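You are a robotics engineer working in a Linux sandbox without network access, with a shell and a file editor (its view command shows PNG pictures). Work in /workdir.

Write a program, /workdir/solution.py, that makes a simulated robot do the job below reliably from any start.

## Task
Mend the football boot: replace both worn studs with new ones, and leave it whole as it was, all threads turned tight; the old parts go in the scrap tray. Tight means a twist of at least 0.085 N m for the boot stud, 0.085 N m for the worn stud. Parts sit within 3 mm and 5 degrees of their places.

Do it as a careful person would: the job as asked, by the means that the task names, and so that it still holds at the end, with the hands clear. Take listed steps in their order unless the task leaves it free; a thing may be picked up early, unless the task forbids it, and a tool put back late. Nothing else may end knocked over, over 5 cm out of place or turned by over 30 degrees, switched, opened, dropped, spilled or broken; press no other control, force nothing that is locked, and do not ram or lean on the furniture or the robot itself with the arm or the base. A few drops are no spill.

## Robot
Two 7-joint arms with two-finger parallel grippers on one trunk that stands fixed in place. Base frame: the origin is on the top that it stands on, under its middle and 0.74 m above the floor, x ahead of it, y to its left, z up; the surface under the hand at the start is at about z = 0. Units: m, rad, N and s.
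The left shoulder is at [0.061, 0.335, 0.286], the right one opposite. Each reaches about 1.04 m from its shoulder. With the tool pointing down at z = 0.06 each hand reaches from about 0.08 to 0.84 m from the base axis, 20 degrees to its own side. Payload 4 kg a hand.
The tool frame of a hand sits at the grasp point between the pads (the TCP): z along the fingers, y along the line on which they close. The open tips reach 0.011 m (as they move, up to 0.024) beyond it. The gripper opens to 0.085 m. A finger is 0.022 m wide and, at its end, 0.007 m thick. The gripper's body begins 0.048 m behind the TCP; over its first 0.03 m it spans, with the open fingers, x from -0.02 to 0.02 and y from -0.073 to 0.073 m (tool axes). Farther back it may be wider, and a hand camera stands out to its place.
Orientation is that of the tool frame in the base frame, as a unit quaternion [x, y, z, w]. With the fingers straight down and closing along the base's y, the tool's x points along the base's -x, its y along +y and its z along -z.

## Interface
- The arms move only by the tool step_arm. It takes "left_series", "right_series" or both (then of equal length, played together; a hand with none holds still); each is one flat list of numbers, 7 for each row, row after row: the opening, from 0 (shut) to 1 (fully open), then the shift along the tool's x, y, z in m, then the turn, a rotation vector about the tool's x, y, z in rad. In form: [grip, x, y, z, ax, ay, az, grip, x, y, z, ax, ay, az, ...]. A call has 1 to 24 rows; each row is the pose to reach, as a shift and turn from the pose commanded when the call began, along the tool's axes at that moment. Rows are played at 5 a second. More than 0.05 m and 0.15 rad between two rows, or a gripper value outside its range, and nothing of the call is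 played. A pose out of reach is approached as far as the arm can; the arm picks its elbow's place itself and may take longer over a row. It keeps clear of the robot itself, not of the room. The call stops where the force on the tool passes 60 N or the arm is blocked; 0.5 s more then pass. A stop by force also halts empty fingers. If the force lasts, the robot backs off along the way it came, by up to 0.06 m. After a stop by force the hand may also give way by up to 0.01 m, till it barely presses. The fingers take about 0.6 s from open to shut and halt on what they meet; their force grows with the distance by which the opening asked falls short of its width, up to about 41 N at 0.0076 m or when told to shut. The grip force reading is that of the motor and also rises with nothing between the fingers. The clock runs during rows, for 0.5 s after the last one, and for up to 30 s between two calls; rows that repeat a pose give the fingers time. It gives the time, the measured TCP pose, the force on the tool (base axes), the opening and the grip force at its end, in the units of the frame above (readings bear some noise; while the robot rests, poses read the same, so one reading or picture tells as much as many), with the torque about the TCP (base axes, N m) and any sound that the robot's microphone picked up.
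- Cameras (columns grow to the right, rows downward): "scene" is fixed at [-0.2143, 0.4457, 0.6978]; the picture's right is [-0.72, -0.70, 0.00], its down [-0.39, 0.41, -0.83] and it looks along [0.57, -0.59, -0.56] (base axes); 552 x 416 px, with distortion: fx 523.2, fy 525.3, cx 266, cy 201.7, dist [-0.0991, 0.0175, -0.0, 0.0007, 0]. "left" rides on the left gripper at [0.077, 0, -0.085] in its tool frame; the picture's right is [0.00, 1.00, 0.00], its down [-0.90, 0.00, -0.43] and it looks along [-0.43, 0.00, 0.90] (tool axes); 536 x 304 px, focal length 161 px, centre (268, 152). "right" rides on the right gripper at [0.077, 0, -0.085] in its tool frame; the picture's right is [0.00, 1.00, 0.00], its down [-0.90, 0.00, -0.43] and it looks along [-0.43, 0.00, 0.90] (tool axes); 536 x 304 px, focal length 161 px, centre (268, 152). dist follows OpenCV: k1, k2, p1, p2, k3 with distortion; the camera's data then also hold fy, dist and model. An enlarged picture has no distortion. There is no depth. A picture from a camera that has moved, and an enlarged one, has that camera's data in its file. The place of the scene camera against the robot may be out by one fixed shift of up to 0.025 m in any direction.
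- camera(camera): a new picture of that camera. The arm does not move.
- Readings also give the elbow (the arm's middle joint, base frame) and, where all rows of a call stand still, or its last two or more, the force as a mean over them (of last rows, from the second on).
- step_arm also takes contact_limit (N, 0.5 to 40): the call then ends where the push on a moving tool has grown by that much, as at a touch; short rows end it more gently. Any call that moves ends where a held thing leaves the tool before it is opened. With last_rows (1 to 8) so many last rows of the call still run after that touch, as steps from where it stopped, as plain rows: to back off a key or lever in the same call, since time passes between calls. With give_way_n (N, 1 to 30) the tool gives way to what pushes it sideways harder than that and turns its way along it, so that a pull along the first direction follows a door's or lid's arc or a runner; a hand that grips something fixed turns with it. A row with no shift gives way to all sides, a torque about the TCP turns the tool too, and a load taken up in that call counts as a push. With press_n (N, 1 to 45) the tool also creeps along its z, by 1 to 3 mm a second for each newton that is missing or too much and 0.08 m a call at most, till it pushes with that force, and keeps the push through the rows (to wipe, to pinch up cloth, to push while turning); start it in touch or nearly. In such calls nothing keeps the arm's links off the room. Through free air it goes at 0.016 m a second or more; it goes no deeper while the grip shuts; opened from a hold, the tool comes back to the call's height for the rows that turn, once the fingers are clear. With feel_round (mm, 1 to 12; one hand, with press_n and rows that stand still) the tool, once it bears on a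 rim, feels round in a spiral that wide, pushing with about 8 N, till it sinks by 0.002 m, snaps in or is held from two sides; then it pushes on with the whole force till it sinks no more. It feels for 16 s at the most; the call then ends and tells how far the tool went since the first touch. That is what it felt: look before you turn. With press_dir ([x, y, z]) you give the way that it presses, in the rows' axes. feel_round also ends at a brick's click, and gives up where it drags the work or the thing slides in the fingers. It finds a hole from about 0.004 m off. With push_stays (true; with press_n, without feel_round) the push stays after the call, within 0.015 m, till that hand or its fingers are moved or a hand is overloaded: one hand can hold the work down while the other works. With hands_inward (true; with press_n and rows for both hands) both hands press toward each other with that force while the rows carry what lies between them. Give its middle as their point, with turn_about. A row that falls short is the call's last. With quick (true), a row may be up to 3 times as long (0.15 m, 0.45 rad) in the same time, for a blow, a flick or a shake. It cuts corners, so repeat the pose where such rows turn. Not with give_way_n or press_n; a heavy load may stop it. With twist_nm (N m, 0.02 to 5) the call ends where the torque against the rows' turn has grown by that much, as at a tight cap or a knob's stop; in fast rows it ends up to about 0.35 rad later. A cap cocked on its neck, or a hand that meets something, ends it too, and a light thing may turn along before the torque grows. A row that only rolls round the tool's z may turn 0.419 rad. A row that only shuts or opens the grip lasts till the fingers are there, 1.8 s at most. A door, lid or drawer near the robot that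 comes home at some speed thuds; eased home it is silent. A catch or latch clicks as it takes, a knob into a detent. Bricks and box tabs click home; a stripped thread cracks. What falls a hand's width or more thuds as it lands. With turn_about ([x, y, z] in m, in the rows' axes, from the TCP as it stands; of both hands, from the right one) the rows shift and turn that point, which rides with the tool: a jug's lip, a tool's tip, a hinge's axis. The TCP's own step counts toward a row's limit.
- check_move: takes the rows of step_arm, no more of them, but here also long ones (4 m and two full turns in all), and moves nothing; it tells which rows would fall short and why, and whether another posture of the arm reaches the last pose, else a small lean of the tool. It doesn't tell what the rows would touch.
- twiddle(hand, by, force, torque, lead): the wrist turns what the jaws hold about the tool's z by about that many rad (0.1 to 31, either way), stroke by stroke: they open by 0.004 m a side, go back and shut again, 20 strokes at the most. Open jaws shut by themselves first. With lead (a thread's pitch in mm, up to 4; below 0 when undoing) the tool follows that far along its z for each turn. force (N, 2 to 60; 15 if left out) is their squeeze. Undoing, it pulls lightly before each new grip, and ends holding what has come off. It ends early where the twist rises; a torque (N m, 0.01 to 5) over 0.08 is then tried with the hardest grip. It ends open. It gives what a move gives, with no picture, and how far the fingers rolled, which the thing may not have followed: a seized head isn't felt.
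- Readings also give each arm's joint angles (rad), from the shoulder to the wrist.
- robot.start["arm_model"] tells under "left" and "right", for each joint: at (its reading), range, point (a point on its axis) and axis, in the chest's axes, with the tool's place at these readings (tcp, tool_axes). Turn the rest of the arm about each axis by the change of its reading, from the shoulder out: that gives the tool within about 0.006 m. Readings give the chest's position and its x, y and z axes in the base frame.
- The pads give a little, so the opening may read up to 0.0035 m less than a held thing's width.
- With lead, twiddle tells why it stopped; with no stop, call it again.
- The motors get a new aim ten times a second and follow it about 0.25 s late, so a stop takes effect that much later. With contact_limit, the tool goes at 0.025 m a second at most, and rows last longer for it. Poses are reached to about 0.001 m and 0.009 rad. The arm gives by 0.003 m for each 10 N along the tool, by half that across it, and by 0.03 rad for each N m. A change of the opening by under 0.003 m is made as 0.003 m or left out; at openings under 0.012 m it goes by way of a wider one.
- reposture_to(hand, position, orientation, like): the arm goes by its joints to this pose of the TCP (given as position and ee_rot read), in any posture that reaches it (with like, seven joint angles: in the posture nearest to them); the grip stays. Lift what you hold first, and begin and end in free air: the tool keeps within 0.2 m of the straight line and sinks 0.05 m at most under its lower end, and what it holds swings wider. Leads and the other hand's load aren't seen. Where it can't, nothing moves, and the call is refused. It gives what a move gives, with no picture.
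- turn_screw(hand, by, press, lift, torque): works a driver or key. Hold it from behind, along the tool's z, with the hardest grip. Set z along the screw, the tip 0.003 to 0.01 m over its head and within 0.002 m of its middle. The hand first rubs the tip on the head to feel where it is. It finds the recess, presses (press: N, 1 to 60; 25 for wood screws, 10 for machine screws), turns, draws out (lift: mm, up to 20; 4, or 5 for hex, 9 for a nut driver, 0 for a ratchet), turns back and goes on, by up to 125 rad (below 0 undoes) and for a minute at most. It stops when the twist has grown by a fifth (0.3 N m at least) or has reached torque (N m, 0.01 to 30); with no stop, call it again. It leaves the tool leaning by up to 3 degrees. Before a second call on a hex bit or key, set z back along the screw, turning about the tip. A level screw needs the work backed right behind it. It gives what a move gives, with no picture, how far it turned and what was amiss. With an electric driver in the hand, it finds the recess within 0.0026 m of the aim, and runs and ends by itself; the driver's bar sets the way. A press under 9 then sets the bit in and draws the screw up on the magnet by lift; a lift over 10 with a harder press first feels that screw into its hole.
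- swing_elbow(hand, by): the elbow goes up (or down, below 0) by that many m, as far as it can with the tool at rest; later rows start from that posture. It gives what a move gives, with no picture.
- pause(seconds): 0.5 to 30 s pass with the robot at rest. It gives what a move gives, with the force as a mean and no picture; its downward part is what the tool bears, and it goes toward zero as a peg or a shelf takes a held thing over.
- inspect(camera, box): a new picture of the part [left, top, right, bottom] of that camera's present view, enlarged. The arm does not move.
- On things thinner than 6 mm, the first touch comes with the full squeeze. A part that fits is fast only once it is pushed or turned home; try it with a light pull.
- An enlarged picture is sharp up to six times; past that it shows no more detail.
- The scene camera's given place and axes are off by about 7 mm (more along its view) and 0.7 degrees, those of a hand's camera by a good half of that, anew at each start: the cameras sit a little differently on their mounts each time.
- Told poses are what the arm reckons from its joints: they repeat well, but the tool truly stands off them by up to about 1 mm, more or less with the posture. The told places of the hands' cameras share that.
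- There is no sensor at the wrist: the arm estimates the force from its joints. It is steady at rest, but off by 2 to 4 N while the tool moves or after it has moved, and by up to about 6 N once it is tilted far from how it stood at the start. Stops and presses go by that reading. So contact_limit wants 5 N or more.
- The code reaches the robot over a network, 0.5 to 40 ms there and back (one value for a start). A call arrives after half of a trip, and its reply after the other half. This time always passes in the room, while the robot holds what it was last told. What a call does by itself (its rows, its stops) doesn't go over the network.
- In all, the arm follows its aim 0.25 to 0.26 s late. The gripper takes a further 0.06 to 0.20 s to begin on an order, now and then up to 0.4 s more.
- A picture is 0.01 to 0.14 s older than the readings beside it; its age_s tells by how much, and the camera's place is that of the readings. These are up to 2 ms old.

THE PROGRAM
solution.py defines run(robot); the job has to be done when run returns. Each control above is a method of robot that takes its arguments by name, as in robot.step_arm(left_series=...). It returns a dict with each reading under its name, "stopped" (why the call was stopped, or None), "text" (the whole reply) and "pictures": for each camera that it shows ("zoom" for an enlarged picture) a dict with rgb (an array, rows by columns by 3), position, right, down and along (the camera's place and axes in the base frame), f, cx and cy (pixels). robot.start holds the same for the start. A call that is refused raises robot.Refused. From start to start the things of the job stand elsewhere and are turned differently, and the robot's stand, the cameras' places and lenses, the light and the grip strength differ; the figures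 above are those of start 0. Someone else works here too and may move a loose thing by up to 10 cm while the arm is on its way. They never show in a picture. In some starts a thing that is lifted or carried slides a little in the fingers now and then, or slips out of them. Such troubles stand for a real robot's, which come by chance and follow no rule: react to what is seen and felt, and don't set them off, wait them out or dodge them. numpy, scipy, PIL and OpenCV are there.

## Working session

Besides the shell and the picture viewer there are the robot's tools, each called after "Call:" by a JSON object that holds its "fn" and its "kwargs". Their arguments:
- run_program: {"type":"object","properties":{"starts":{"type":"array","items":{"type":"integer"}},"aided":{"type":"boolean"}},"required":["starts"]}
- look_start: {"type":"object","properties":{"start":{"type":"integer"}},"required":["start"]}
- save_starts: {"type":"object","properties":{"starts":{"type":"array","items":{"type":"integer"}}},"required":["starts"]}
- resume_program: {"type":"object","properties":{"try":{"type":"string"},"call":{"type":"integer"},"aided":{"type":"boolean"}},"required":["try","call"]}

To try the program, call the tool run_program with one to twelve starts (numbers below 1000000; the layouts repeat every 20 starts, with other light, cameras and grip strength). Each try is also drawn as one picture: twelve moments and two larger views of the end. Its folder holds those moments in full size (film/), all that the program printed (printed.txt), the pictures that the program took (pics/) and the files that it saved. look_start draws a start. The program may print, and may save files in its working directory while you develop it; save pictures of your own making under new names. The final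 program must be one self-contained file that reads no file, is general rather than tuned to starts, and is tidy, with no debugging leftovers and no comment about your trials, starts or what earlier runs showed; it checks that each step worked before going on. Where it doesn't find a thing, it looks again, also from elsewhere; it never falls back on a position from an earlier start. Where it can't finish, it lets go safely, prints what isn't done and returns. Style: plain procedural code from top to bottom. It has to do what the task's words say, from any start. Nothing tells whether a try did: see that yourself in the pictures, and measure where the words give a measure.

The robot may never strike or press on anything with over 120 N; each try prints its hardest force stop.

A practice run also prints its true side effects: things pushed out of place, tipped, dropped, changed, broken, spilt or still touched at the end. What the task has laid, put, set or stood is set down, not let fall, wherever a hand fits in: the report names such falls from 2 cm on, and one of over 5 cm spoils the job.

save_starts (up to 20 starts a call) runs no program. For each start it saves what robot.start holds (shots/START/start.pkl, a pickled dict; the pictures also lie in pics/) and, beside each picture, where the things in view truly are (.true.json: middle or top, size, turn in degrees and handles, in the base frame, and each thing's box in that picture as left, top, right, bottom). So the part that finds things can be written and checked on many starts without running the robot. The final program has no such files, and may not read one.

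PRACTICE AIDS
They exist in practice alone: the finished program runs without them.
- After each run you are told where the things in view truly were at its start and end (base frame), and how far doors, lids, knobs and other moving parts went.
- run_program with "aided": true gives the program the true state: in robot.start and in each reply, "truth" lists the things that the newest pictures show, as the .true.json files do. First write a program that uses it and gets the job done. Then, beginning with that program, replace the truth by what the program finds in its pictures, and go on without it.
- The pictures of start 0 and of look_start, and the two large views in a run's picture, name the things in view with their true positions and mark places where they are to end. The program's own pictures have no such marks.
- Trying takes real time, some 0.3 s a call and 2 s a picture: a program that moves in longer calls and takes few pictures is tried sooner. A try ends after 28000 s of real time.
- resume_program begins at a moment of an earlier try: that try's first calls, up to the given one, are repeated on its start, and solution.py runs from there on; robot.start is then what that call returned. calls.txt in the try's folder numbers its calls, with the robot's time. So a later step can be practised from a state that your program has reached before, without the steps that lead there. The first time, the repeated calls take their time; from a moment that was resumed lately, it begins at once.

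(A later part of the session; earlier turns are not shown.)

Call:
{"fn": "run_program", "kwargs": {"starts": [30,31,32,33,34,35,36,37,38,39], "aided": true}}

```text
start 30: the program crashed; ended at 10 s after 17 calls; force stops 0; side effects: none; picture: runs/011_start30/film.png
truly, at the start (base frame, m): boot stud middle [0.426, -0.077, 0.008], turned 119.0 degrees; boot stud middle [0.322, 0.154, 0.13], turned 180.0 degrees; boot stud middle [0.274, 0.022, 0.13], turned 180.0 degrees; boot stud middle [0.407, 0.11, 0.008], turned -84.0 degrees; boot stud middle [0.273, -0.031, 0.13], turned 180.0 degrees; boot stud middle [0.331, -0.031, 0.13], turned 180.0 degrees; worn stud middle [0.283, 0.154, 0.127], turned 180.0 degrees; worn stud middle [0.335, 0.022, 0.127], turned 180.0 degrees; scrap tin top [0.186, 0.162, 0.004], turned -95.0 degrees; stud chart middle [0.634, 0.002, 0.133], turned -89.0 degrees; scrap tray middle [0.186, 0.162, 0.014], turned -95.0 degrees; stud holder middle [0.285, -0.165, 0.011], turned -90.0 degrees
truly, at the end (base frame, m): boot stud middle [0.426, -0.077, 0.008], turned 119.0 degrees; boot stud middle [0.322, 0.154, 0.13], turned 180.0 degrees; boot stud middle [0.274, 0.022, 0.13], turned 180.0 degrees; boot stud middle [0.407, 0.11, 0.008], turned -84.0 degrees; boot stud middle [0.273, -0.031, 0.13], turned 180.0 degrees; boot stud middle [0.331, -0.031, 0.13], turned 180.0 degrees; worn stud middle [0.283, 0.154, 0.127], turned 180.0 degrees; worn stud middle [0.335, 0.022, 0.127], turned 180.0 degrees; scrap tin top [0.186, 0.162, 0.004], turned -95.0 degrees; scrap tray middle [0.186, 0.162, 0.014], turned -95.0 degrees; stud holder middle [0.285, -0.165, 0.011], turned -90.0 degrees
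Traceback (most recent call last):
  File "solution.py", line 107, in run
    rp('right',np.array(p),down(yaw,tilt))
    ~~^^^^^^^^^^^^^^^^^^^^^^^^^^^^^^^^^^^^
  File "solution.py", line 88, in rp
    r=note(S['robot'].reposture_to(hand=h,position=[float(v) for v in p],orientation=[float(v) for v in Rot.from_matrix(R).as_quat()],like=[float(v) for v in q[0]]))
           ~~~~~~~~~~~~~~~~~~~~~~~^^^^^^^^^^^^^^^^^^^^^^^^^^^^^^^^^^^^^^^^^^^^^^^^^^^^^^^^^^^^^^^^^^^^^^^^^^^^^^^^^^^^^^^^^^^^^^^^^^^^^^^^^^^^^^^^^^^^^^^^^^^^^^^^^^
Refused: it found no way there; nothing moved

start 31: the program crashed; ended at 11 s after 17 calls; force stops 0; side effects: none; picture: runs/011_start31/film.png
truly, at the start (base frame, m): boot stud middle [0.245, -0.109, 0.008], turned 132.0 degrees; boot stud middle [0.321, 0.104, 0.13], turned 180.0 degrees; boot stud middle [0.274, -0.028, 0.13], turned 180.0 degrees; boot stud middle [0.238, 0.058, 0.008], turned -1.0 degrees; boot stud middle [0.273, -0.081, 0.13], turned 180.0 degrees; boot stud middle [0.331, -0.081, 0.13], turned 180.0 degrees; worn stud middle [0.283, 0.104, 0.127], turned 180.0 degrees; worn stud middle [0.335, -0.028, 0.127], turned 180.0 degrees; scrap tin top [0.275, 0.245, 0.004], turned -90.0 degrees; stud holder middle [0.32, -0.093, 0.011], turned -95.0 degrees; scrap tray middle [0.275, 0.245, 0.014], turned -90.0 degrees; stud chart middle [0.588, 0.058, 0.133], turned -93.0 degrees
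truly, at the end (base frame, m): boot stud middle [0.245, -0.109, 0.008], turned 132.0 degrees; boot stud middle [0.321, 0.104, 0.13], turned 180.0 degrees; boot stud middle [0.274, -0.028, 0.13], turned 180.0 degrees; boot stud middle [0.238, 0.058, 0.008], turned -1.0 degrees; boot stud middle [0.273, -0.081, 0.13], turned 180.0 degrees; boot stud middle [0.331, -0.081, 0.13], turned 180.0 degrees; worn stud middle [0.283, 0.104, 0.127], turned 180.0 degrees; worn stud middle [0.335, -0.028, 0.127], turned 180.0 degrees; scrap tin top [0.275, 0.245, 0.004], turned -90.0 degrees; scrap tray middle [0.275, 0.245, 0.014], turned -90.0 degrees; stud holder middle [0.32, -0.093, 0.011], turned -95.0 degrees; stud chart middle [0.588, 0.058, 0.133], turned -93.0 degrees
Traceback (most recent call last):
  File "solution.py", line 107, in run
    rp('right',np.array(p),down(yaw,tilt))
    ~~^^^^^^^^^^^^^^^^^^^^^^^^^^^^^^^^^^^^
  File "solution.py", line 88, in rp
    r=note(S['robot'].reposture_to(hand=h,position=[float(v) for v in p],orientation=[float(v) for v in Rot.from_matrix(R).as_quat()],like=[float(v) for v in q[0]]))
           ~~~~~~~~~~~~~~~~~~~~~~~^^^^^^^^^^^^^^^^^^^^^^^^^^^^^^^^^^^^^^^^^^^^^^^^^^^^^^^^^^^^^^^^^^^^^^^^^^^^^^^^^^^^^^^^^^^^^^^^^^^^^^^^^^^^^^^^^^^^^^^^^^^^^^^^^^
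Refused: it found no way there; nothing moved

start 32: the program crashed; ended at 13 s after 17 calls; force stops 0; side effects: none; picture: runs/011_start32/film.png
truly, at the start (base frame, m): boot stud middle [0.315, -0.167, 0.008], turned 144.0 degrees; boot stud middle [0.322, 0.104, 0.13], turned 180.0 degrees; boot stud middle [0.274, -0.028, 0.13], turned 180.0 degrees; boot stud middle [0.278, -0.159, 0.008], turned -127.0 degrees; boot stud middle [0.273, -0.081, 0.13], turned 180.0 degrees; boot stud middle [0.331, -0.081, 0.13], turned 180.0 degrees; worn stud middle [0.283, 0.104, 0.127], turned 180.0 degrees; worn stud middle [0.335, -0.028, 0.127], turned 180.0 degrees; scrap tin top [0.275, 0.245, 0.004], turned -90.0 degrees; stud chart middle [0.627, -0.082, 0.133], turned -103.0 degrees; scrap tray middle [0.275, 0.245, 0.014], turned -90.0 degrees; stud holder middle [0.285, -0.215, 0.011], turned -90.0 degrees; dubbin can middle [0.69, -0.48, 0.039], turned -90.0 degrees
truly, at the end (base frame, m): boot stud middle [0.315, -0.167, 0.008], turned 144.0 degrees; boot stud middle [0.322, 0.104, 0.13], turned 180.0 degrees; boot stud middle [0.274, -0.028, 0.13], turned 180.0 degrees; boot stud middle [0.278, -0.159, 0.008], turned -127.0 degrees; boot stud middle [0.273, -0.081, 0.13], turned 180.0 degrees; boot stud middle [0.331, -0.081, 0.13], turned 180.0 degrees; worn stud middle [0.283, 0.104, 0.127], turned 180.0 degrees; worn stud middle [0.335, -0.028, 0.127], turned 180.0 degrees; scrap tin top [0.275, 0.245, 0.004], turned -90.0 degrees; scrap tray middle [0.275, 0.245, 0.014], turned -90.0 degrees
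Traceback (most recent call last):
  File "solution.py", line 107, in run
    rp('right',np.array(p),down(yaw,tilt))
    ~~^^^^^^^^^^^^^^^^^^^^^^^^^^^^^^^^^^^^
  File "solution.py", line 88, in rp
    r=note(S['robot'].reposture_to(hand=h,position=[float(v) for v in p],orientation=[float(v) for v in Rot.from_matrix(R).as_quat()],like=[float(v) for v in q[0]]))
           ~~~~~~~~~~~~~~~~~~~~~~~^^^^^^^^^^^^^^^^^^^^^^^^^^^^^^^^^^^^^^^^^^^^^^^^^^^^^^^^^^^^^^^^^^^^^^^^^^^^^^^^^^^^^^^^^^^^^^^^^^^^^^^^^^^^^^^^^^^^^^^^^^^^^^^^^^
Refused: it found no way there; nothing moved

start 33: the program crashed; ended at 12 s after 17 calls; force stops 0; side effects: none; picture: runs/011_start33/film.png
truly, at the start (base frame, m): boot stud middle [0.387, -0.178, 0.008], turned -13.0 degrees; boot stud middle [0.322, 0.104, 0.13], turned 180.0 degrees; boot stud middle [0.274, -0.028, 0.13], turned 180.0 degrees; boot stud middle [0.25, -0.122, 0.008], turned 81.0 degrees; boot stud middle [0.273, -0.081, 0.13], turned 180.0 degrees; boot stud middle [0.331, -0.081, 0.13], turned 180.0 degrees; worn stud middle [0.283, 0.104, 0.127], turned 180.0 degrees; worn stud middle [0.335, -0.028, 0.127], turned 180.0 degrees; scrap tin top [0.318, 0.198, 0.004], turned 1.0 degrees; stud chart middle [0.581, -0.102, 0.133], turned -100.0 degrees; stud holder middle [0.285, -0.215, 0.011], turned -90.0 degrees; scrap tray middle [0.318, 0.198, 0.014], turned 1.0 degrees
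truly, at the end (base frame, m): boot stud middle [0.387, -0.178, 0.008], turned -13.0 degrees; boot stud middle [0.322, 0.104, 0.13], turned 180.0 degrees; boot stud middle [0.274, -0.028, 0.13], turned 180.0 degrees; boot stud middle [0.25, -0.122, 0.008], turned 81.0 degrees; boot stud middle [0.273, -0.081, 0.13], turned 180.0 degrees; boot stud middle [0.331, -0.081, 0.13], turned 180.0 degrees; worn stud middle [0.283, 0.104, 0.127], turned 180.0 degrees; worn stud middle [0.335, -0.028, 0.127], turned 180.0 degrees; scrap tin top [0.318, 0.198, 0.004], turned 1.0 degrees; scrap tray middle [0.318, 0.198, 0.014], turned 1.0 degrees
Traceback (most recent call last):
  File "solution.py", line 107, in run
    rp('right',np.array(p),down(yaw,tilt))
    ~~^^^^^^^^^^^^^^^^^^^^^^^^^^^^^^^^^^^^
  File "solution.py", line 88, in rp
    r=note(S['robot'].reposture_to(hand=h,position=[float(v) for v in p],orientation=[float(v) for v in Rot.from_matrix(R).as_quat()],like=[float(v) for v in q[0]]))
           ~~~~~~~~~~~~~~~~~~~~~~~^^^^^^^^^^^^^^^^^^^^^^^^^^^^^^^^^^^^^^^^^^^^^^^^^^^^^^^^^^^^^^^^^^^^^^^^^^^^^^^^^^^^^^^^^^^^^^^^^^^^^^^^^^^^^^^^^^^^^^^^^^^^^^^^^^
Refused: it found no way there; nothing moved

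start 34: the program crashed; ended at 11 s after 17 calls; force stops 0; side effects: none; picture: runs/011_start34/film.png
truly, at the start (base frame, m): boot stud middle [0.189, 0.081, 0.008], turned 88.0 degrees; boot stud middle [0.321, 0.154, 0.13], turned 180.0 degrees; boot stud middle [0.274, 0.022, 0.13], turned 180.0 degrees; boot stud middle [0.416, 0.045, 0.008], turned 27.0 degrees; boot stud middle [0.273, -0.031, 0.13], turned 180.0 degrees; boot stud middle [0.331, -0.031, 0.13], turned 180.0 degrees; worn stud middle [0.283, 0.154, 0.127], turned 180.0 degrees; worn stud middle [0.335, 0.022, 0.127], turned 180.0 degrees; scrap tin top [0.275, 0.295, 0.004], turned -90.0 degrees; stud holder middle [0.285, -0.165, 0.011], turned -90.0 degrees; stud chart middle [0.626, 0.032, 0.133], turned -87.0 degrees; scrap tray middle [0.275, 0.295, 0.014], turned -90.0 degrees; bundle of soles middle [0.691, 0.5, 0.012], turned -6.0 degrees
truly, at the end (base frame, m): boot stud middle [0.189, 0.081, 0.008], turned 88.0 degrees; boot stud middle [0.321, 0.154, 0.13], turned 180.0 degrees; boot stud middle [0.274, 0.022, 0.13], turned 180.0 degrees; boot stud middle [0.416, 0.045, 0.008], turned 27.0 degrees; boot stud middle [0.273, -0.031, 0.13], turned 180.0 degrees; boot stud middle [0.331, -0.031, 0.13], turned 180.0 degrees; worn stud middle [0.283, 0.154, 0.127], turned 180.0 degrees; worn stud middle [0.335, 0.022, 0.127], turned 180.0 degrees; scrap tin top [0.275, 0.295, 0.004], turned -90.0 degrees; scrap tray middle [0.275, 0.295, 0.014], turned -90.0 degrees; stud holder middle [0.285, -0.165, 0.011], turned -90.0 degrees
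Traceback (most recent call last):
  File "solution.py", line 107, in run
    rp('right',np.array(p),down(yaw,tilt))
    ~~^^^^^^^^^^^^^^^^^^^^^^^^^^^^^^^^^^^^
  File "solution.py", line 88, in rp
    r=note(S['robot'].reposture_to(hand=h,position=[float(v) for v in p],orientation=[float(v) for v in Rot.from_matrix(R).as_quat()],like=[float(v) for v in q[0]]))
           ~~~~~~~~~~~~~~~~~~~~~~~^^^^^^^^^^^^^^^^^^^^^^^^^^^^^^^^^^^^^^^^^^^^^^^^^^^^^^^^^^^^^^^^^^^^^^^^^^^^^^^^^^^^^^^^^^^^^^^^^^^^^^^^^^^^^^^^^^^^^^^^^^^^^^^^^^
Refused: it found no way there; nothing moved

start 35: the program crashed; ended at 11 s after 17 calls; force stops 0; side effects: none; picture: runs/011_start35/film.png
truly, at the start (base frame, m): boot stud middle [0.28, -0.103, 0.008], turned -54.0 degrees; boot stud middle [0.272, 0.154, 0.13], turned 180.0 degrees; boot stud middle [0.224, 0.022, 0.13], turned 180.0 degrees; boot stud middle [0.326, -0.196, 0.008], turned 148.0 degrees; boot stud middle [0.223, -0.031, 0.13], turned 180.0 degrees; boot stud middle [0.281, -0.031, 0.13], turned 180.0 degrees; worn stud middle [0.233, 0.154, 0.127], turned 180.0 degrees; worn stud middle [0.285, 0.022, 0.127], turned 180.0 degrees; scrap tin top [0.119, 0.078, 0.004], turned 89.0 degrees; stud chart middle [0.539, 0.002, 0.133], turned -86.0 degrees; stud holder middle [0.235, -0.165, 0.011], turned -90.0 degrees
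truly, at the end (base frame, m): boot stud middle [0.28, -0.103, 0.008], turned -54.0 degrees; boot stud middle [0.272, 0.154, 0.13], turned 180.0 degrees; boot stud middle [0.224, 0.022, 0.13], turned 180.0 degrees; boot stud middle [0.326, -0.196, 0.008], turned 148.0 degrees; boot stud middle [0.223, -0.031, 0.13], turned 180.0 degrees; boot stud middle [0.281, -0.031, 0.13], turned 180.0 degrees; worn stud middle [0.233, 0.154, 0.127], turned 180.0 degrees; worn stud middle [0.285, 0.022, 0.127], turned 180.0 degrees; scrap tin top [0.119, 0.078, 0.004], turned 89.0 degrees; scrap tray middle [0.119, 0.078, 0.014], turned 89.0 degrees; stud chart middle [0.539, 0.002, 0.133], turned -86.0 degrees; stud holder middle [0.235, -0.165, 0.011], turned -90.0 degrees
Traceback (most recent call last):
  File "solution.py", line 107, in run
    rp('right',np.array(p),down(yaw,tilt))
    ~~^^^^^^^^^^^^^^^^^^^^^^^^^^^^^^^^^^^^
  File "solution.py", line 88, in rp
    r=note(S['robot'].reposture_to(hand=h,position=[float(v) for v in p],orientation=[float(v) for v in Rot.from_matrix(R).as_quat()],like=[float(v) for v in q[0]]))
           ~~~~~~~~~~~~~~~~~~~~~~~^^^^^^^^^^^^^^^^^^^^^^^^^^^^^^^^^^^^^^^^^^^^^^^^^^^^^^^^^^^^^^^^^^^^^^^^^^^^^^^^^^^^^^^^^^^^^^^^^^^^^^^^^^^^^^^^^^^^^^^^^^^^^^^^^^
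Refused: it found no way there; nothing moved

start 36: the program crashed; ended at 12 s after 17 calls; force stops 0; side effects: none; picture: runs/011_start36/film.png
truly, at the start (base frame, m): boot stud middle [0.193, -0.227, 0.008], turned 95.0 degrees; boot stud middle [0.322, 0.054, 0.13], turned 180.0 degrees; boot stud middle [0.274, -0.078, 0.13], turned 180.0 degrees; boot stud middle [0.227, -0.138, 0.008], turned 95.0 degrees; boot stud middle [0.273, -0.131, 0.13], turned 180.0 degrees; boot stud middle [0.331, -0.131, 0.13], turned 180.0 degrees; worn stud middle [0.283, 0.054, 0.127], turned 180.0 degrees; worn stud middle [0.335, -0.078, 0.127], turned 180.0 degrees; scrap tin top [0.365, 0.142, 0.004], turned 175.0 degrees; scrap tray middle [0.365, 0.142, 0.014], turned 175.0 degrees; stud chart middle [0.603, -0.166, 0.133], turned -77.0 degrees; stud holder middle [0.222, -0.294, 0.011], turned -120.0 degrees
truly, at the end (base frame, m): boot stud middle [0.193, -0.227, 0.008], turned 95.0 degrees; boot stud middle [0.322, 0.054, 0.13], turned 180.0 degrees; boot stud middle [0.274, -0.078, 0.13], turned 180.0 degrees; boot stud middle [0.227, -0.138, 0.008], turned 95.0 degrees; boot stud middle [0.273, -0.131, 0.13], turned 180.0 degrees; boot stud middle [0.331, -0.131, 0.13], turned 180.0 degrees; worn stud middle [0.283, 0.054, 0.127], turned 180.0 degrees; worn stud middle [0.335, -0.078, 0.127], turned 180.0 degrees; scrap tin top [0.365, 0.142, 0.004], turned 175.0 degrees; scrap tray middle [0.365, 0.142, 0.014], turned 175.0 degrees
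Traceback (most recent call last):
  File "solution.py", line 107, in run
    rp('right',np.array(p),down(yaw,tilt))
    ~~^^^^^^^^^^^^^^^^^^^^^^^^^^^^^^^^^^^^
  File "solution.py", line 88, in rp
    r=note(S['robot'].reposture_to(hand=h,position=[float(v) for v in p],orientation=[float(v) for v in Rot.from_matrix(R).as_quat()],like=[float(v) for v in q[0]]))
           ~~~~~~~~~~~~~~~~~~~~~~~^^^^^^^^^^^^^^^^^^^^^^^^^^^^^^^^^^^^^^^^^^^^^^^^^^^^^^^^^^^^^^^^^^^^^^^^^^^^^^^^^^^^^^^^^^^^^^^^^^^^^^^^^^^^^^^^^^^^^^^^^^^^^^^^^^
Refused: it found no way there; nothing moved

start 37: the program crashed; ended at 12 s after 17 calls; force stops 0; side effects: none; picture: runs/011_start37/film.png
truly, at the start (base frame, m): boot stud middle [0.127, -0.278, 0.008], turned -63.0 degrees; boot stud middle [0.271, 0.054, 0.13], turned 180.0 degrees; boot stud middle [0.224, -0.078, 0.13], turned 180.0 degrees; boot stud middle [0.336, -0.311, 0.008], turned 102.0 degrees; boot stud middle [0.223, -0.131, 0.13], turned 180.0 degrees; boot stud middle [0.281, -0.131, 0.13], turned 180.0 degrees; worn stud middle [0.233, 0.054, 0.127], turned 180.0 degrees; worn stud middle [0.285, -0.078, 0.127], turned 180.0 degrees; scrap tin top [0.149, 0.114, 0.004], turned -123.0 degrees; stud chart middle [0.481, 0.015, 0.133], turned -91.0 degrees; stud holder middle [0.235, -0.265, 0.011], turned -90.0 degrees
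truly, at the end (base frame, m): boot stud middle [0.127, -0.278, 0.008], turned -63.0 degrees; boot stud middle [0.271, 0.054, 0.13], turned 180.0 degrees; boot stud middle [0.224, -0.078, 0.13], turned 180.0 degrees; boot stud middle [0.336, -0.311, 0.008], turned 102.0 degrees; boot stud middle [0.223, -0.131, 0.13], turned 180.0 degrees; boot stud middle [0.281, -0.131, 0.13], turned 180.0 degrees; worn stud middle [0.233, 0.054, 0.127], turned 180.0 degrees; worn stud middle [0.285, -0.078, 0.127], turned 180.0 degrees; scrap tin top [0.149, 0.114, 0.004], turned -123.0 degrees; scrap tray middle [0.149, 0.114, 0.014], turned -123.0 degrees; stud chart middle [0.481, 0.015, 0.133], turned -91.0 degrees
Traceback (most recent call last):
  File "solution.py", line 107, in run
    rp('right',np.array(p),down(yaw,tilt))
    ~~^^^^^^^^^^^^^^^^^^^^^^^^^^^^^^^^^^^^
  File "solution.py", line 88, in rp
    r=note(S['robot'].reposture_to(hand=h,position=[float(v) for v in p],orientation=[float(v) for v in Rot.from_matrix(R).as_quat()],like=[float(v) for v in q[0]]))
           ~~~~~~~~~~~~~~~~~~~~~~~^^^^^^^^^^^^^^^^^^^^^^^^^^^^^^^^^^^^^^^^^^^^^^^^^^^^^^^^^^^^^^^^^^^^^^^^^^^^^^^^^^^^^^^^^^^^^^^^^^^^^^^^^^^^^^^^^^^^^^^^^^^^^^^^^^
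Refused: it found no way there; nothing moved

start 38: the program crashed; ended at 13 s after 17 calls; force stops 0; side effects: none; picture: runs/011_start38/film.png
truly, at the start (base frame, m): boot stud middle [0.361, -0.131, 0.008], turned 129.0 degrees; boot stud middle [0.321, 0.104, 0.13], turned 180.0 degrees; boot stud middle [0.274, -0.028, 0.13], turned 180.0 degrees; boot stud middle [0.372, -0.225, 0.008], turned 12.0 degrees; boot stud middle [0.273, -0.081, 0.13], turned 180.0 degrees; boot stud middle [0.331, -0.081, 0.13], turned 180.0 degrees; worn stud middle [0.283, 0.104, 0.127], turned 180.0 degrees; worn stud middle [0.335, -0.028, 0.127], turned 180.0 degrees; scrap tin top [0.176, 0.037, 0.004], turned 108.0 degrees; stud holder middle [0.285, -0.215, 0.011], turned -90.0 degrees; stud chart middle [0.601, -0.011, 0.133], turned -103.0 degrees; scrap tray middle [0.176, 0.037, 0.014], turned 108.0 degrees
truly, at the end (base frame, m): boot stud middle [0.361, -0.131, 0.008], turned 129.0 degrees; boot stud middle [0.321, 0.104, 0.13], turned 180.0 degrees; boot stud middle [0.274, -0.028, 0.13], turned 180.0 degrees; boot stud middle [0.372, -0.225, 0.008], turned 12.0 degrees; boot stud middle [0.273, -0.081, 0.13], turned 180.0 degrees; boot stud middle [0.331, -0.081, 0.13], turned 180.0 degrees; worn stud middle [0.283, 0.104, 0.127], turned 180.0 degrees; worn stud middle [0.335, -0.028, 0.127], turned 180.0 degrees; scrap tin top [0.176, 0.037, 0.004], turned 108.0 degrees; scrap tray middle [0.176, 0.037, 0.014], turned 108.0 degrees
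Traceback (most recent call last):
  File "solution.py", line 107, in run
    rp('right',np.array(p),down(yaw,tilt))
    ~~^^^^^^^^^^^^^^^^^^^^^^^^^^^^^^^^^^^^
  File "solution.py", line 88, in rp
    r=note(S['robot'].reposture_to(hand=h,position=[float(v) for v in p],orientation=[float(v) for v in Rot.from_matrix(R).as_quat()],like=[float(v) for v in q[0]]))
           ~~~~~~~~~~~~~~~~~~~~~~~^^^^^^^^^^^^^^^^^^^^^^^^^^^^^^^^^^^^^^^^^^^^^^^^^^^^^^^^^^^^^^^^^^^^^^^^^^^^^^^^^^^^^^^^^^^^^^^^^^^^^^^^^^^^^^^^^^^^^^^^^^^^^^^^^^
Refused: it found no way there; nothing moved

start 39: the program crashed; ended at 13 s after 17 calls; force stops 0; side effects: none; picture: runs/011_start39/film.png
truly, at the start (base frame, m): boot stud middle [0.18, 0.029, 0.008], turned 69.0 degrees; boot stud middle [0.272, 0.054, 0.13], turned 180.0 degrees; boot stud middle [0.224, -0.078, 0.13], turned 180.0 degrees; boot stud middle [0.109, -0.247, 0.008], turned -85.0 degrees; boot stud middle [0.223, -0.131, 0.13], turned 180.0 degrees; boot stud middle [0.281, -0.131, 0.13], turned 180.0 degrees; worn stud middle [0.233, 0.054, 0.127], turned 180.0 degrees; worn stud middle [0.285, -0.078, 0.127], turned 180.0 degrees; scrap tin top [0.242, 0.149, 0.004], turned 176.0 degrees; stud chart middle [0.574, -0.079, 0.133], turned -81.0 degrees; scrap tray middle [0.242, 0.149, 0.014], turned 176.0 degrees; stud holder middle [0.235, -0.265, 0.011], turned -90.0 degrees; dubbin can middle [0.64, -0.53, 0.039], turned -90.0 degrees
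truly, at the end (base frame, m): boot stud middle [0.18, 0.029, 0.008], turned 69.0 degrees; boot stud middle [0.272, 0.054, 0.13], turned 180.0 degrees; boot stud middle [0.224, -0.078, 0.13], turned 180.0 degrees; boot stud middle [0.109, -0.247, 0.008], turned -85.0 degrees; boot stud middle [0.223, -0.131, 0.13], turned 180.0 degrees; boot stud middle [0.281, -0.131, 0.13], turned 180.0 degrees; worn stud middle [0.233, 0.054, 0.127], turned 180.0 degrees; worn stud middle [0.285, -0.078, 0.127], turned 180.0 degrees; scrap tin top [0.242, 0.149, 0.004], turned 176.0 degrees; scrap tray middle [0.242, 0.149, 0.014], turned 176.0 degrees
Traceback (most recent call last):
  File "solution.py", line 107, in run
    rp('right',np.array(p),down(yaw,tilt))
    ~~^^^^^^^^^^^^^^^^^^^^^^^^^^^^^^^^^^^^
  File "solution.py", line 88, in rp
    r=note(S['robot'].reposture_to(hand=h,position=[float(v) for v in p],orientation=[float(v) for v in Rot.from_matrix(R).as_quat()],like=[float(v) for v in q[0]]))
           ~~~~~~~~~~~~~~~~~~~~~~~^^^^^^^^^^^^^^^^^^^^^^^^^^^^^^^^^^^^^^^^^^^^^^^^^^^^^^^^^^^^^^^^^^^^^^^^^^^^^^^^^^^^^^^^^^^^^^^^^^^^^^^^^^^^^^^^^^^^^^^^^^^^^^^^^^
Refused: it found no way there; nothing moved
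```

```bash
cd /workdir; mkdir -p data; for d in runs/010_* runs/011_*; do n=${d##*start}; mkdir -p data/$n; cp $d/*.pkl $d/studs.pk data/$n/; done; ls data; du -sh data; df -h . | tail -1
```

```text
20
21
22
23
24
25
26
27
28
29
30
31
32
33
34
35
36
37
38
39
114M	data
/dev/vda        252G  2.0G   80G   3% /cp: cannot stat 'runs/010_start20/studs.pk': No such file or directory
cp: cannot stat 'runs/010_start21/studs.pk': No such file or directory
cp: cannot stat 'runs/010_start22/studs.pk': No such file or directory
cp: cannot stat 'runs/010_start23/studs.pk': No such file or directory
cp: cannot stat 'runs/010_start24/studs.pk': No such file or directory
cp: cannot stat 'runs/010_start25/studs.pk': No such file or directory
cp: cannot stat 'runs/010_start26/studs.pk': No such file or directory
cp: cannot stat 'runs/010_start27/studs.pk': No such file or directory
cp: cannot stat 'runs/010_start28/studs.pk': No such file or directory
cp: cannot stat 'runs/010_start29/studs.pk': No such file or directory
cp: cannot stat 'runs/011_start30/studs.pk': No such file or directory
cp: cannot stat 'runs/011_start31/studs.pk': No such file or directory
cp: cannot stat 'runs/011_start32/studs.pk': No such file or directory
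cp: cannot stat 'runs/011_start33/studs.pk': No such file or directory
cp: cannot stat 'runs/011_start34/studs.pk': No such file or directory
cp: cannot stat 'runs/011_start35/studs.pk': No such file or directory
cp: cannot stat 'runs/011_start36/studs.pk': No such file or directory
cp: cannot stat 'runs/011_start37/studs.pk': No such file or directory
cp: cannot stat 'runs/011_start38/studs.pk': No such file or directory
cp: cannot stat 'runs/011_start39/studs.pk': No such file or directory
```

```bash
cd /workdir; ls; ls my data data/20 runs | head -120; cat my/base.py my/kin.py my/e7.py
```

```text
data
my
pics
runs
shots
solution.py
start0
data:
20
21
22
23
24
25
26
27
28
29
30
31
32
33
34
35
36
37
38
39

data/20:
s0_0.pkl
s0_1.pkl
s1_0.pkl
s1_1.pkl
v0_0.pkl
v0_1.pkl
v0_2.pkl
v0_3.pkl
v1_0.pkl
v1_1.pkl
v1_2.pkl
v1_3.pkl

my:
all_left_0.png
all_left_1.png
all_right_0.png
all_right_1.png
all_scene_0.png
all_scene_1.png
base.py
e1.py
e2.py
e3.py
e4.py
e5.py
e6.py
e7.py
kin.py
m.png
meas.py
mont.py
plan.png
plan.py

runs:
002_start0
003_start0
004_start0
005_start0
006_start0
007_start4
009_start22
010_start20
010_start21
010_start22
010_start23
010_start24
010_start25
010_start26
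010_start27
010_start28
010_start29
011_start30
011_start31
011_start32
011_start33
011_start34
011_start35
011_start36
011_start37
011_start38
011_start39
import numpy as np, cv2, pickle
from scipy.spatial.transform import Rotation as Rot
np.set_printoptions(precision=4, suppress=True, linewidth=160)
S = {}
def note(r):
    S['r'] = r
    return r
def pose(h):
    r = S['r']
    return np.array(r[h+'_position']), Rot.from_quat(r[h+'_ee_rot']).as_matrix()
def down(yaw=0.0, tilt=0.0):
    return (Rot.from_euler('z', yaw, degrees=True)*Rot.from_quat([0,1,0,0])*Rot.from_euler('y', tilt, degrees=True)).as_matrix()
def move(h, p=None, R=None, gap=None, step=0.04, turn=0.14, hold=0, **kw):
    if gap is not None: S[h+'g'] = gap/0.085
    for it in range(6):
        p0, R0 = pose(h)
        if p is None: p = p0
        if R is None: R = R0
        d = R0.T@(np.array(p)-p0); w = Rot.from_matrix(R0.T@R).as_rotvec()
        n = max(1, int(np.ceil(max(np.linalg.norm(d)/step, np.linalg.norm(w)/turn))))
        m = min(n, 24-hold)
        rows = [[S[h+'g'], *(d*k/n), *(w*k/n)] for k in range(1, m+1)]
        rows += [rows[-1]]*hold
        r = note(S['robot'].step_arm(**{h+'_series': [float(v) for row in rows for v in row]}, **kw))
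        if m == n or r['stopped']: break
    p1, R1 = pose(h)
    print('move', h, p1, 'err mm', (p1-p)*1000, 'deg %.2f' % np.degrees(Rot.from_matrix(R.T@R1).magnitude()), 'gap', r[h+'_finger_gap'], r[h+'_gripper_force'], 'F', r[h+'_force'], r[h+'_torque'], r['stopped'], list(r['pictures']))
    return r
def project(c, P):
    d = np.array(P)-c['position']
    z = d@c['along']
    return np.stack([c['cx']+c['f']*(d@c['right'])/z, c['cy']+c['f']*(d@c['down'])/z], -1)
def save(name, pic):
    pickle.dump((pic, {k: v for k, v in S['r'].items() if k != 'pictures'}), open(name+'.pkl', 'wb'))
    cv2.imwrite(name+'.png', pic['rgb'][:, :, ::-1])
def shot(h, name):
    r = S['robot'].camera(camera=h); save(name, r['pictures'][h]); return r['pictures'][h]
def nominal(h):
    p, R = pose(h)
    return dict(position=p+R@[0.077,0,-0.085], right=R@[0,1,0], down=R@[-0.902,0,-0.432], along=R@[-0.432,0,0.902], f=161., cx=268., cy=152.)
def zoom(h, P, name, w=45):
    u, v = project(nominal(h), P)
    r = S['robot'].inspect(camera=h, box=[max(0,int(u-w)), max(0,int(v-w*0.567)), min(536,int(u+w)), min(304,int(v+w*0.567))])
    pic = r['pictures']['zoom']; save(name, pic)

    return pic
def init(robot):
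    S['robot'] = robot; note(robot.start)
    for h in ('left', 'right'): S[h+'g'] = min(1, robot.start[h+'_finger_gap']/0.085)
def short(r, h):
    print('  >', ' | '.join(l for l in r['text'].split('\n') if not l.startswith(('chest', 'left' if h == 'right' else 'right')) and 'joint' not in l and 'elbow' not in l))
def truth(h=None):
    r = S['robot'].camera(camera=h or 'scene')
    for t in r['truth'] if isinstance(r['truth'], list) else r['truth']['things']:
        if t['name'].endswith('stud'): print('   T', t['name'], t['centre'], t['yaw'], t['tilt'], t['foot_top_z'])
    return r
def forward(q, h='right'):
    """Joint points (n, 7, 3), joint axes, TCP and tool axes for joint angles q (n, 7)."""
    m = S['model'][h]
    q = np.atleast_2d(q)
    R = np.tile(np.eye(3), (len(q), 1, 1)); t = np.tile(S['chest'], (len(q), 1))
    pts, axs = [], []
    for i in range(7):
        a, c = np.array(m['axis'][i]), np.array(m['point'][i])
        pts.append(R@c+t); axs.append(R@a)
        J = Rot.from_rotvec(np.outer(q[:, i]-m['at'][i], a/np.linalg.norm(a))).as_matrix()
        R = R@J
        t = pts[-1]-R@c
    return np.stack(pts, 1), np.stack(axs, 1), R@np.array(m['tcp'])+t, R@np.array(m['tool_axes']).T
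def inverse(p, R, h='right', seed=None):
    p = np.atleast_2d(p); R = np.reshape(R, (-1, 3, 3))
    m = S['model'][h]
    w = p-0.31*R[:, :, 2]-np.array(m['point'][0])
    q = np.tile([0, 0.4, 0, 1.7, 0, 1.0, 0.0], (len(p), 1))
    q[:, 0] = np.arctan2(w[:, 1], w[:, 0])*m['axis'][0][2]
    for it in range(40):
        P, A, tp, tR = forward(q, h)
        e = np.hstack([p-tp, 0.3*Rot.from_matrix(R@tR.transpose(0, 2, 1)).as_rotvec()])
        J = np.concatenate([np.cross(A, tp[:, None]-P), 0.3*A], 2).transpose(0, 2, 1)
        J[:, :, 2] = 0
        dq = (J.transpose(0, 2, 1)@np.linalg.solve(J@J.transpose(0, 2, 1)+1e-4*np.eye(6), e[:, :, None]))[:, :, 0]
        q += dq/np.maximum(1, np.abs(dq).max(1, keepdims=True)/0.5)
    q = (q+np.pi) % (2*np.pi)-np.pi
    return q, np.linalg.norm(e, axis=1)
def rp(h,p,R):
    q,e=inverse(p,R,h)
    t=S['r']['time']; q0=np.array(S['r'][h+'_joint angles'])
    r=note(S['robot'].reposture_to(hand=h,position=[float(v) for v in p],orientation=[float(v) for v in Rot.from_matrix(R).as_quat()],like=[float(v) for v in q[0]]))
    print('rp dt %.1f'%(r['time']-t),'dq',np.abs(q[0]-q0).max(),q[0],r[h+'_joint angles'],(np.array(r[h+'_position'])-p)*1000,r['stopped'])
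def init2(robot):
    init(robot); S['model']=robot.start['arm_model']; S['chest']=np.array(robot.start['chest position'])
import builtins
LOG=[]
def print(*a): LOG.append(' '.join(str(x) for x in a))
def run(robot):
    init2(robot)
    studs={}
    def seen(r):
        for t in r['truth']:
            if t['name']=='boot stud' and t['centre'][2]<0.05: studs[tuple(t['centre'])]=t
    seen(robot.start)
    q=[0,-0.2,0,0.9,0,0.9,robot.start['left_joint angles'][6]]
    _,_,p,R=forward(q,'left')
    r=note(robot.reposture_to(hand='left',position=p[0].tolist(),orientation=Rot.from_matrix(R[0]).as_quat().tolist(),like=q)); print(r['text'])
    move('right',pose('right')[0]*[1,1,0]+[0,0,0.38])
    for i,(p,yaw,tilt) in enumerate([((0.24,-0.14,0.34),0,-5),((0.22,0.10,0.34),-50,-15),((0.35,0.10,0.34),-130,-20),((0.38,-0.08,0.34),-180,-10),((0.28,-0.27,0.34),-260,0)]):
        rp('right',np.array(p),down(yaw,tilt))
        r=robot.camera(camera='right'); seen(r); save('v%d_0'%i,r['pictures']['right'])
        for k,y in enumerate([-0.22,0,0.2]):
            u,v=project(nominal('right'),[0.27,y,0]); u=int(np.clip(u,130,406)); v=int(np.clip(v,74,150)); box=[u-130,v-74,u+130,v+74]
            r=robot.inspect(camera='right',box=box); save('v%d_%d'%(i,k+1),r['pictures']['zoom'])
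        for k,c in enumerate(studs):
            u,v=project(nominal('right'),c)
            if 10<u<526 and 8<v<230: zoom('right',c,'s%d_%d'%(k,i),44)
    pickle.dump(list(studs.values()),open('studs.pk','wb'))
    open('log.txt','w').write('\n'.join(LOG))
```

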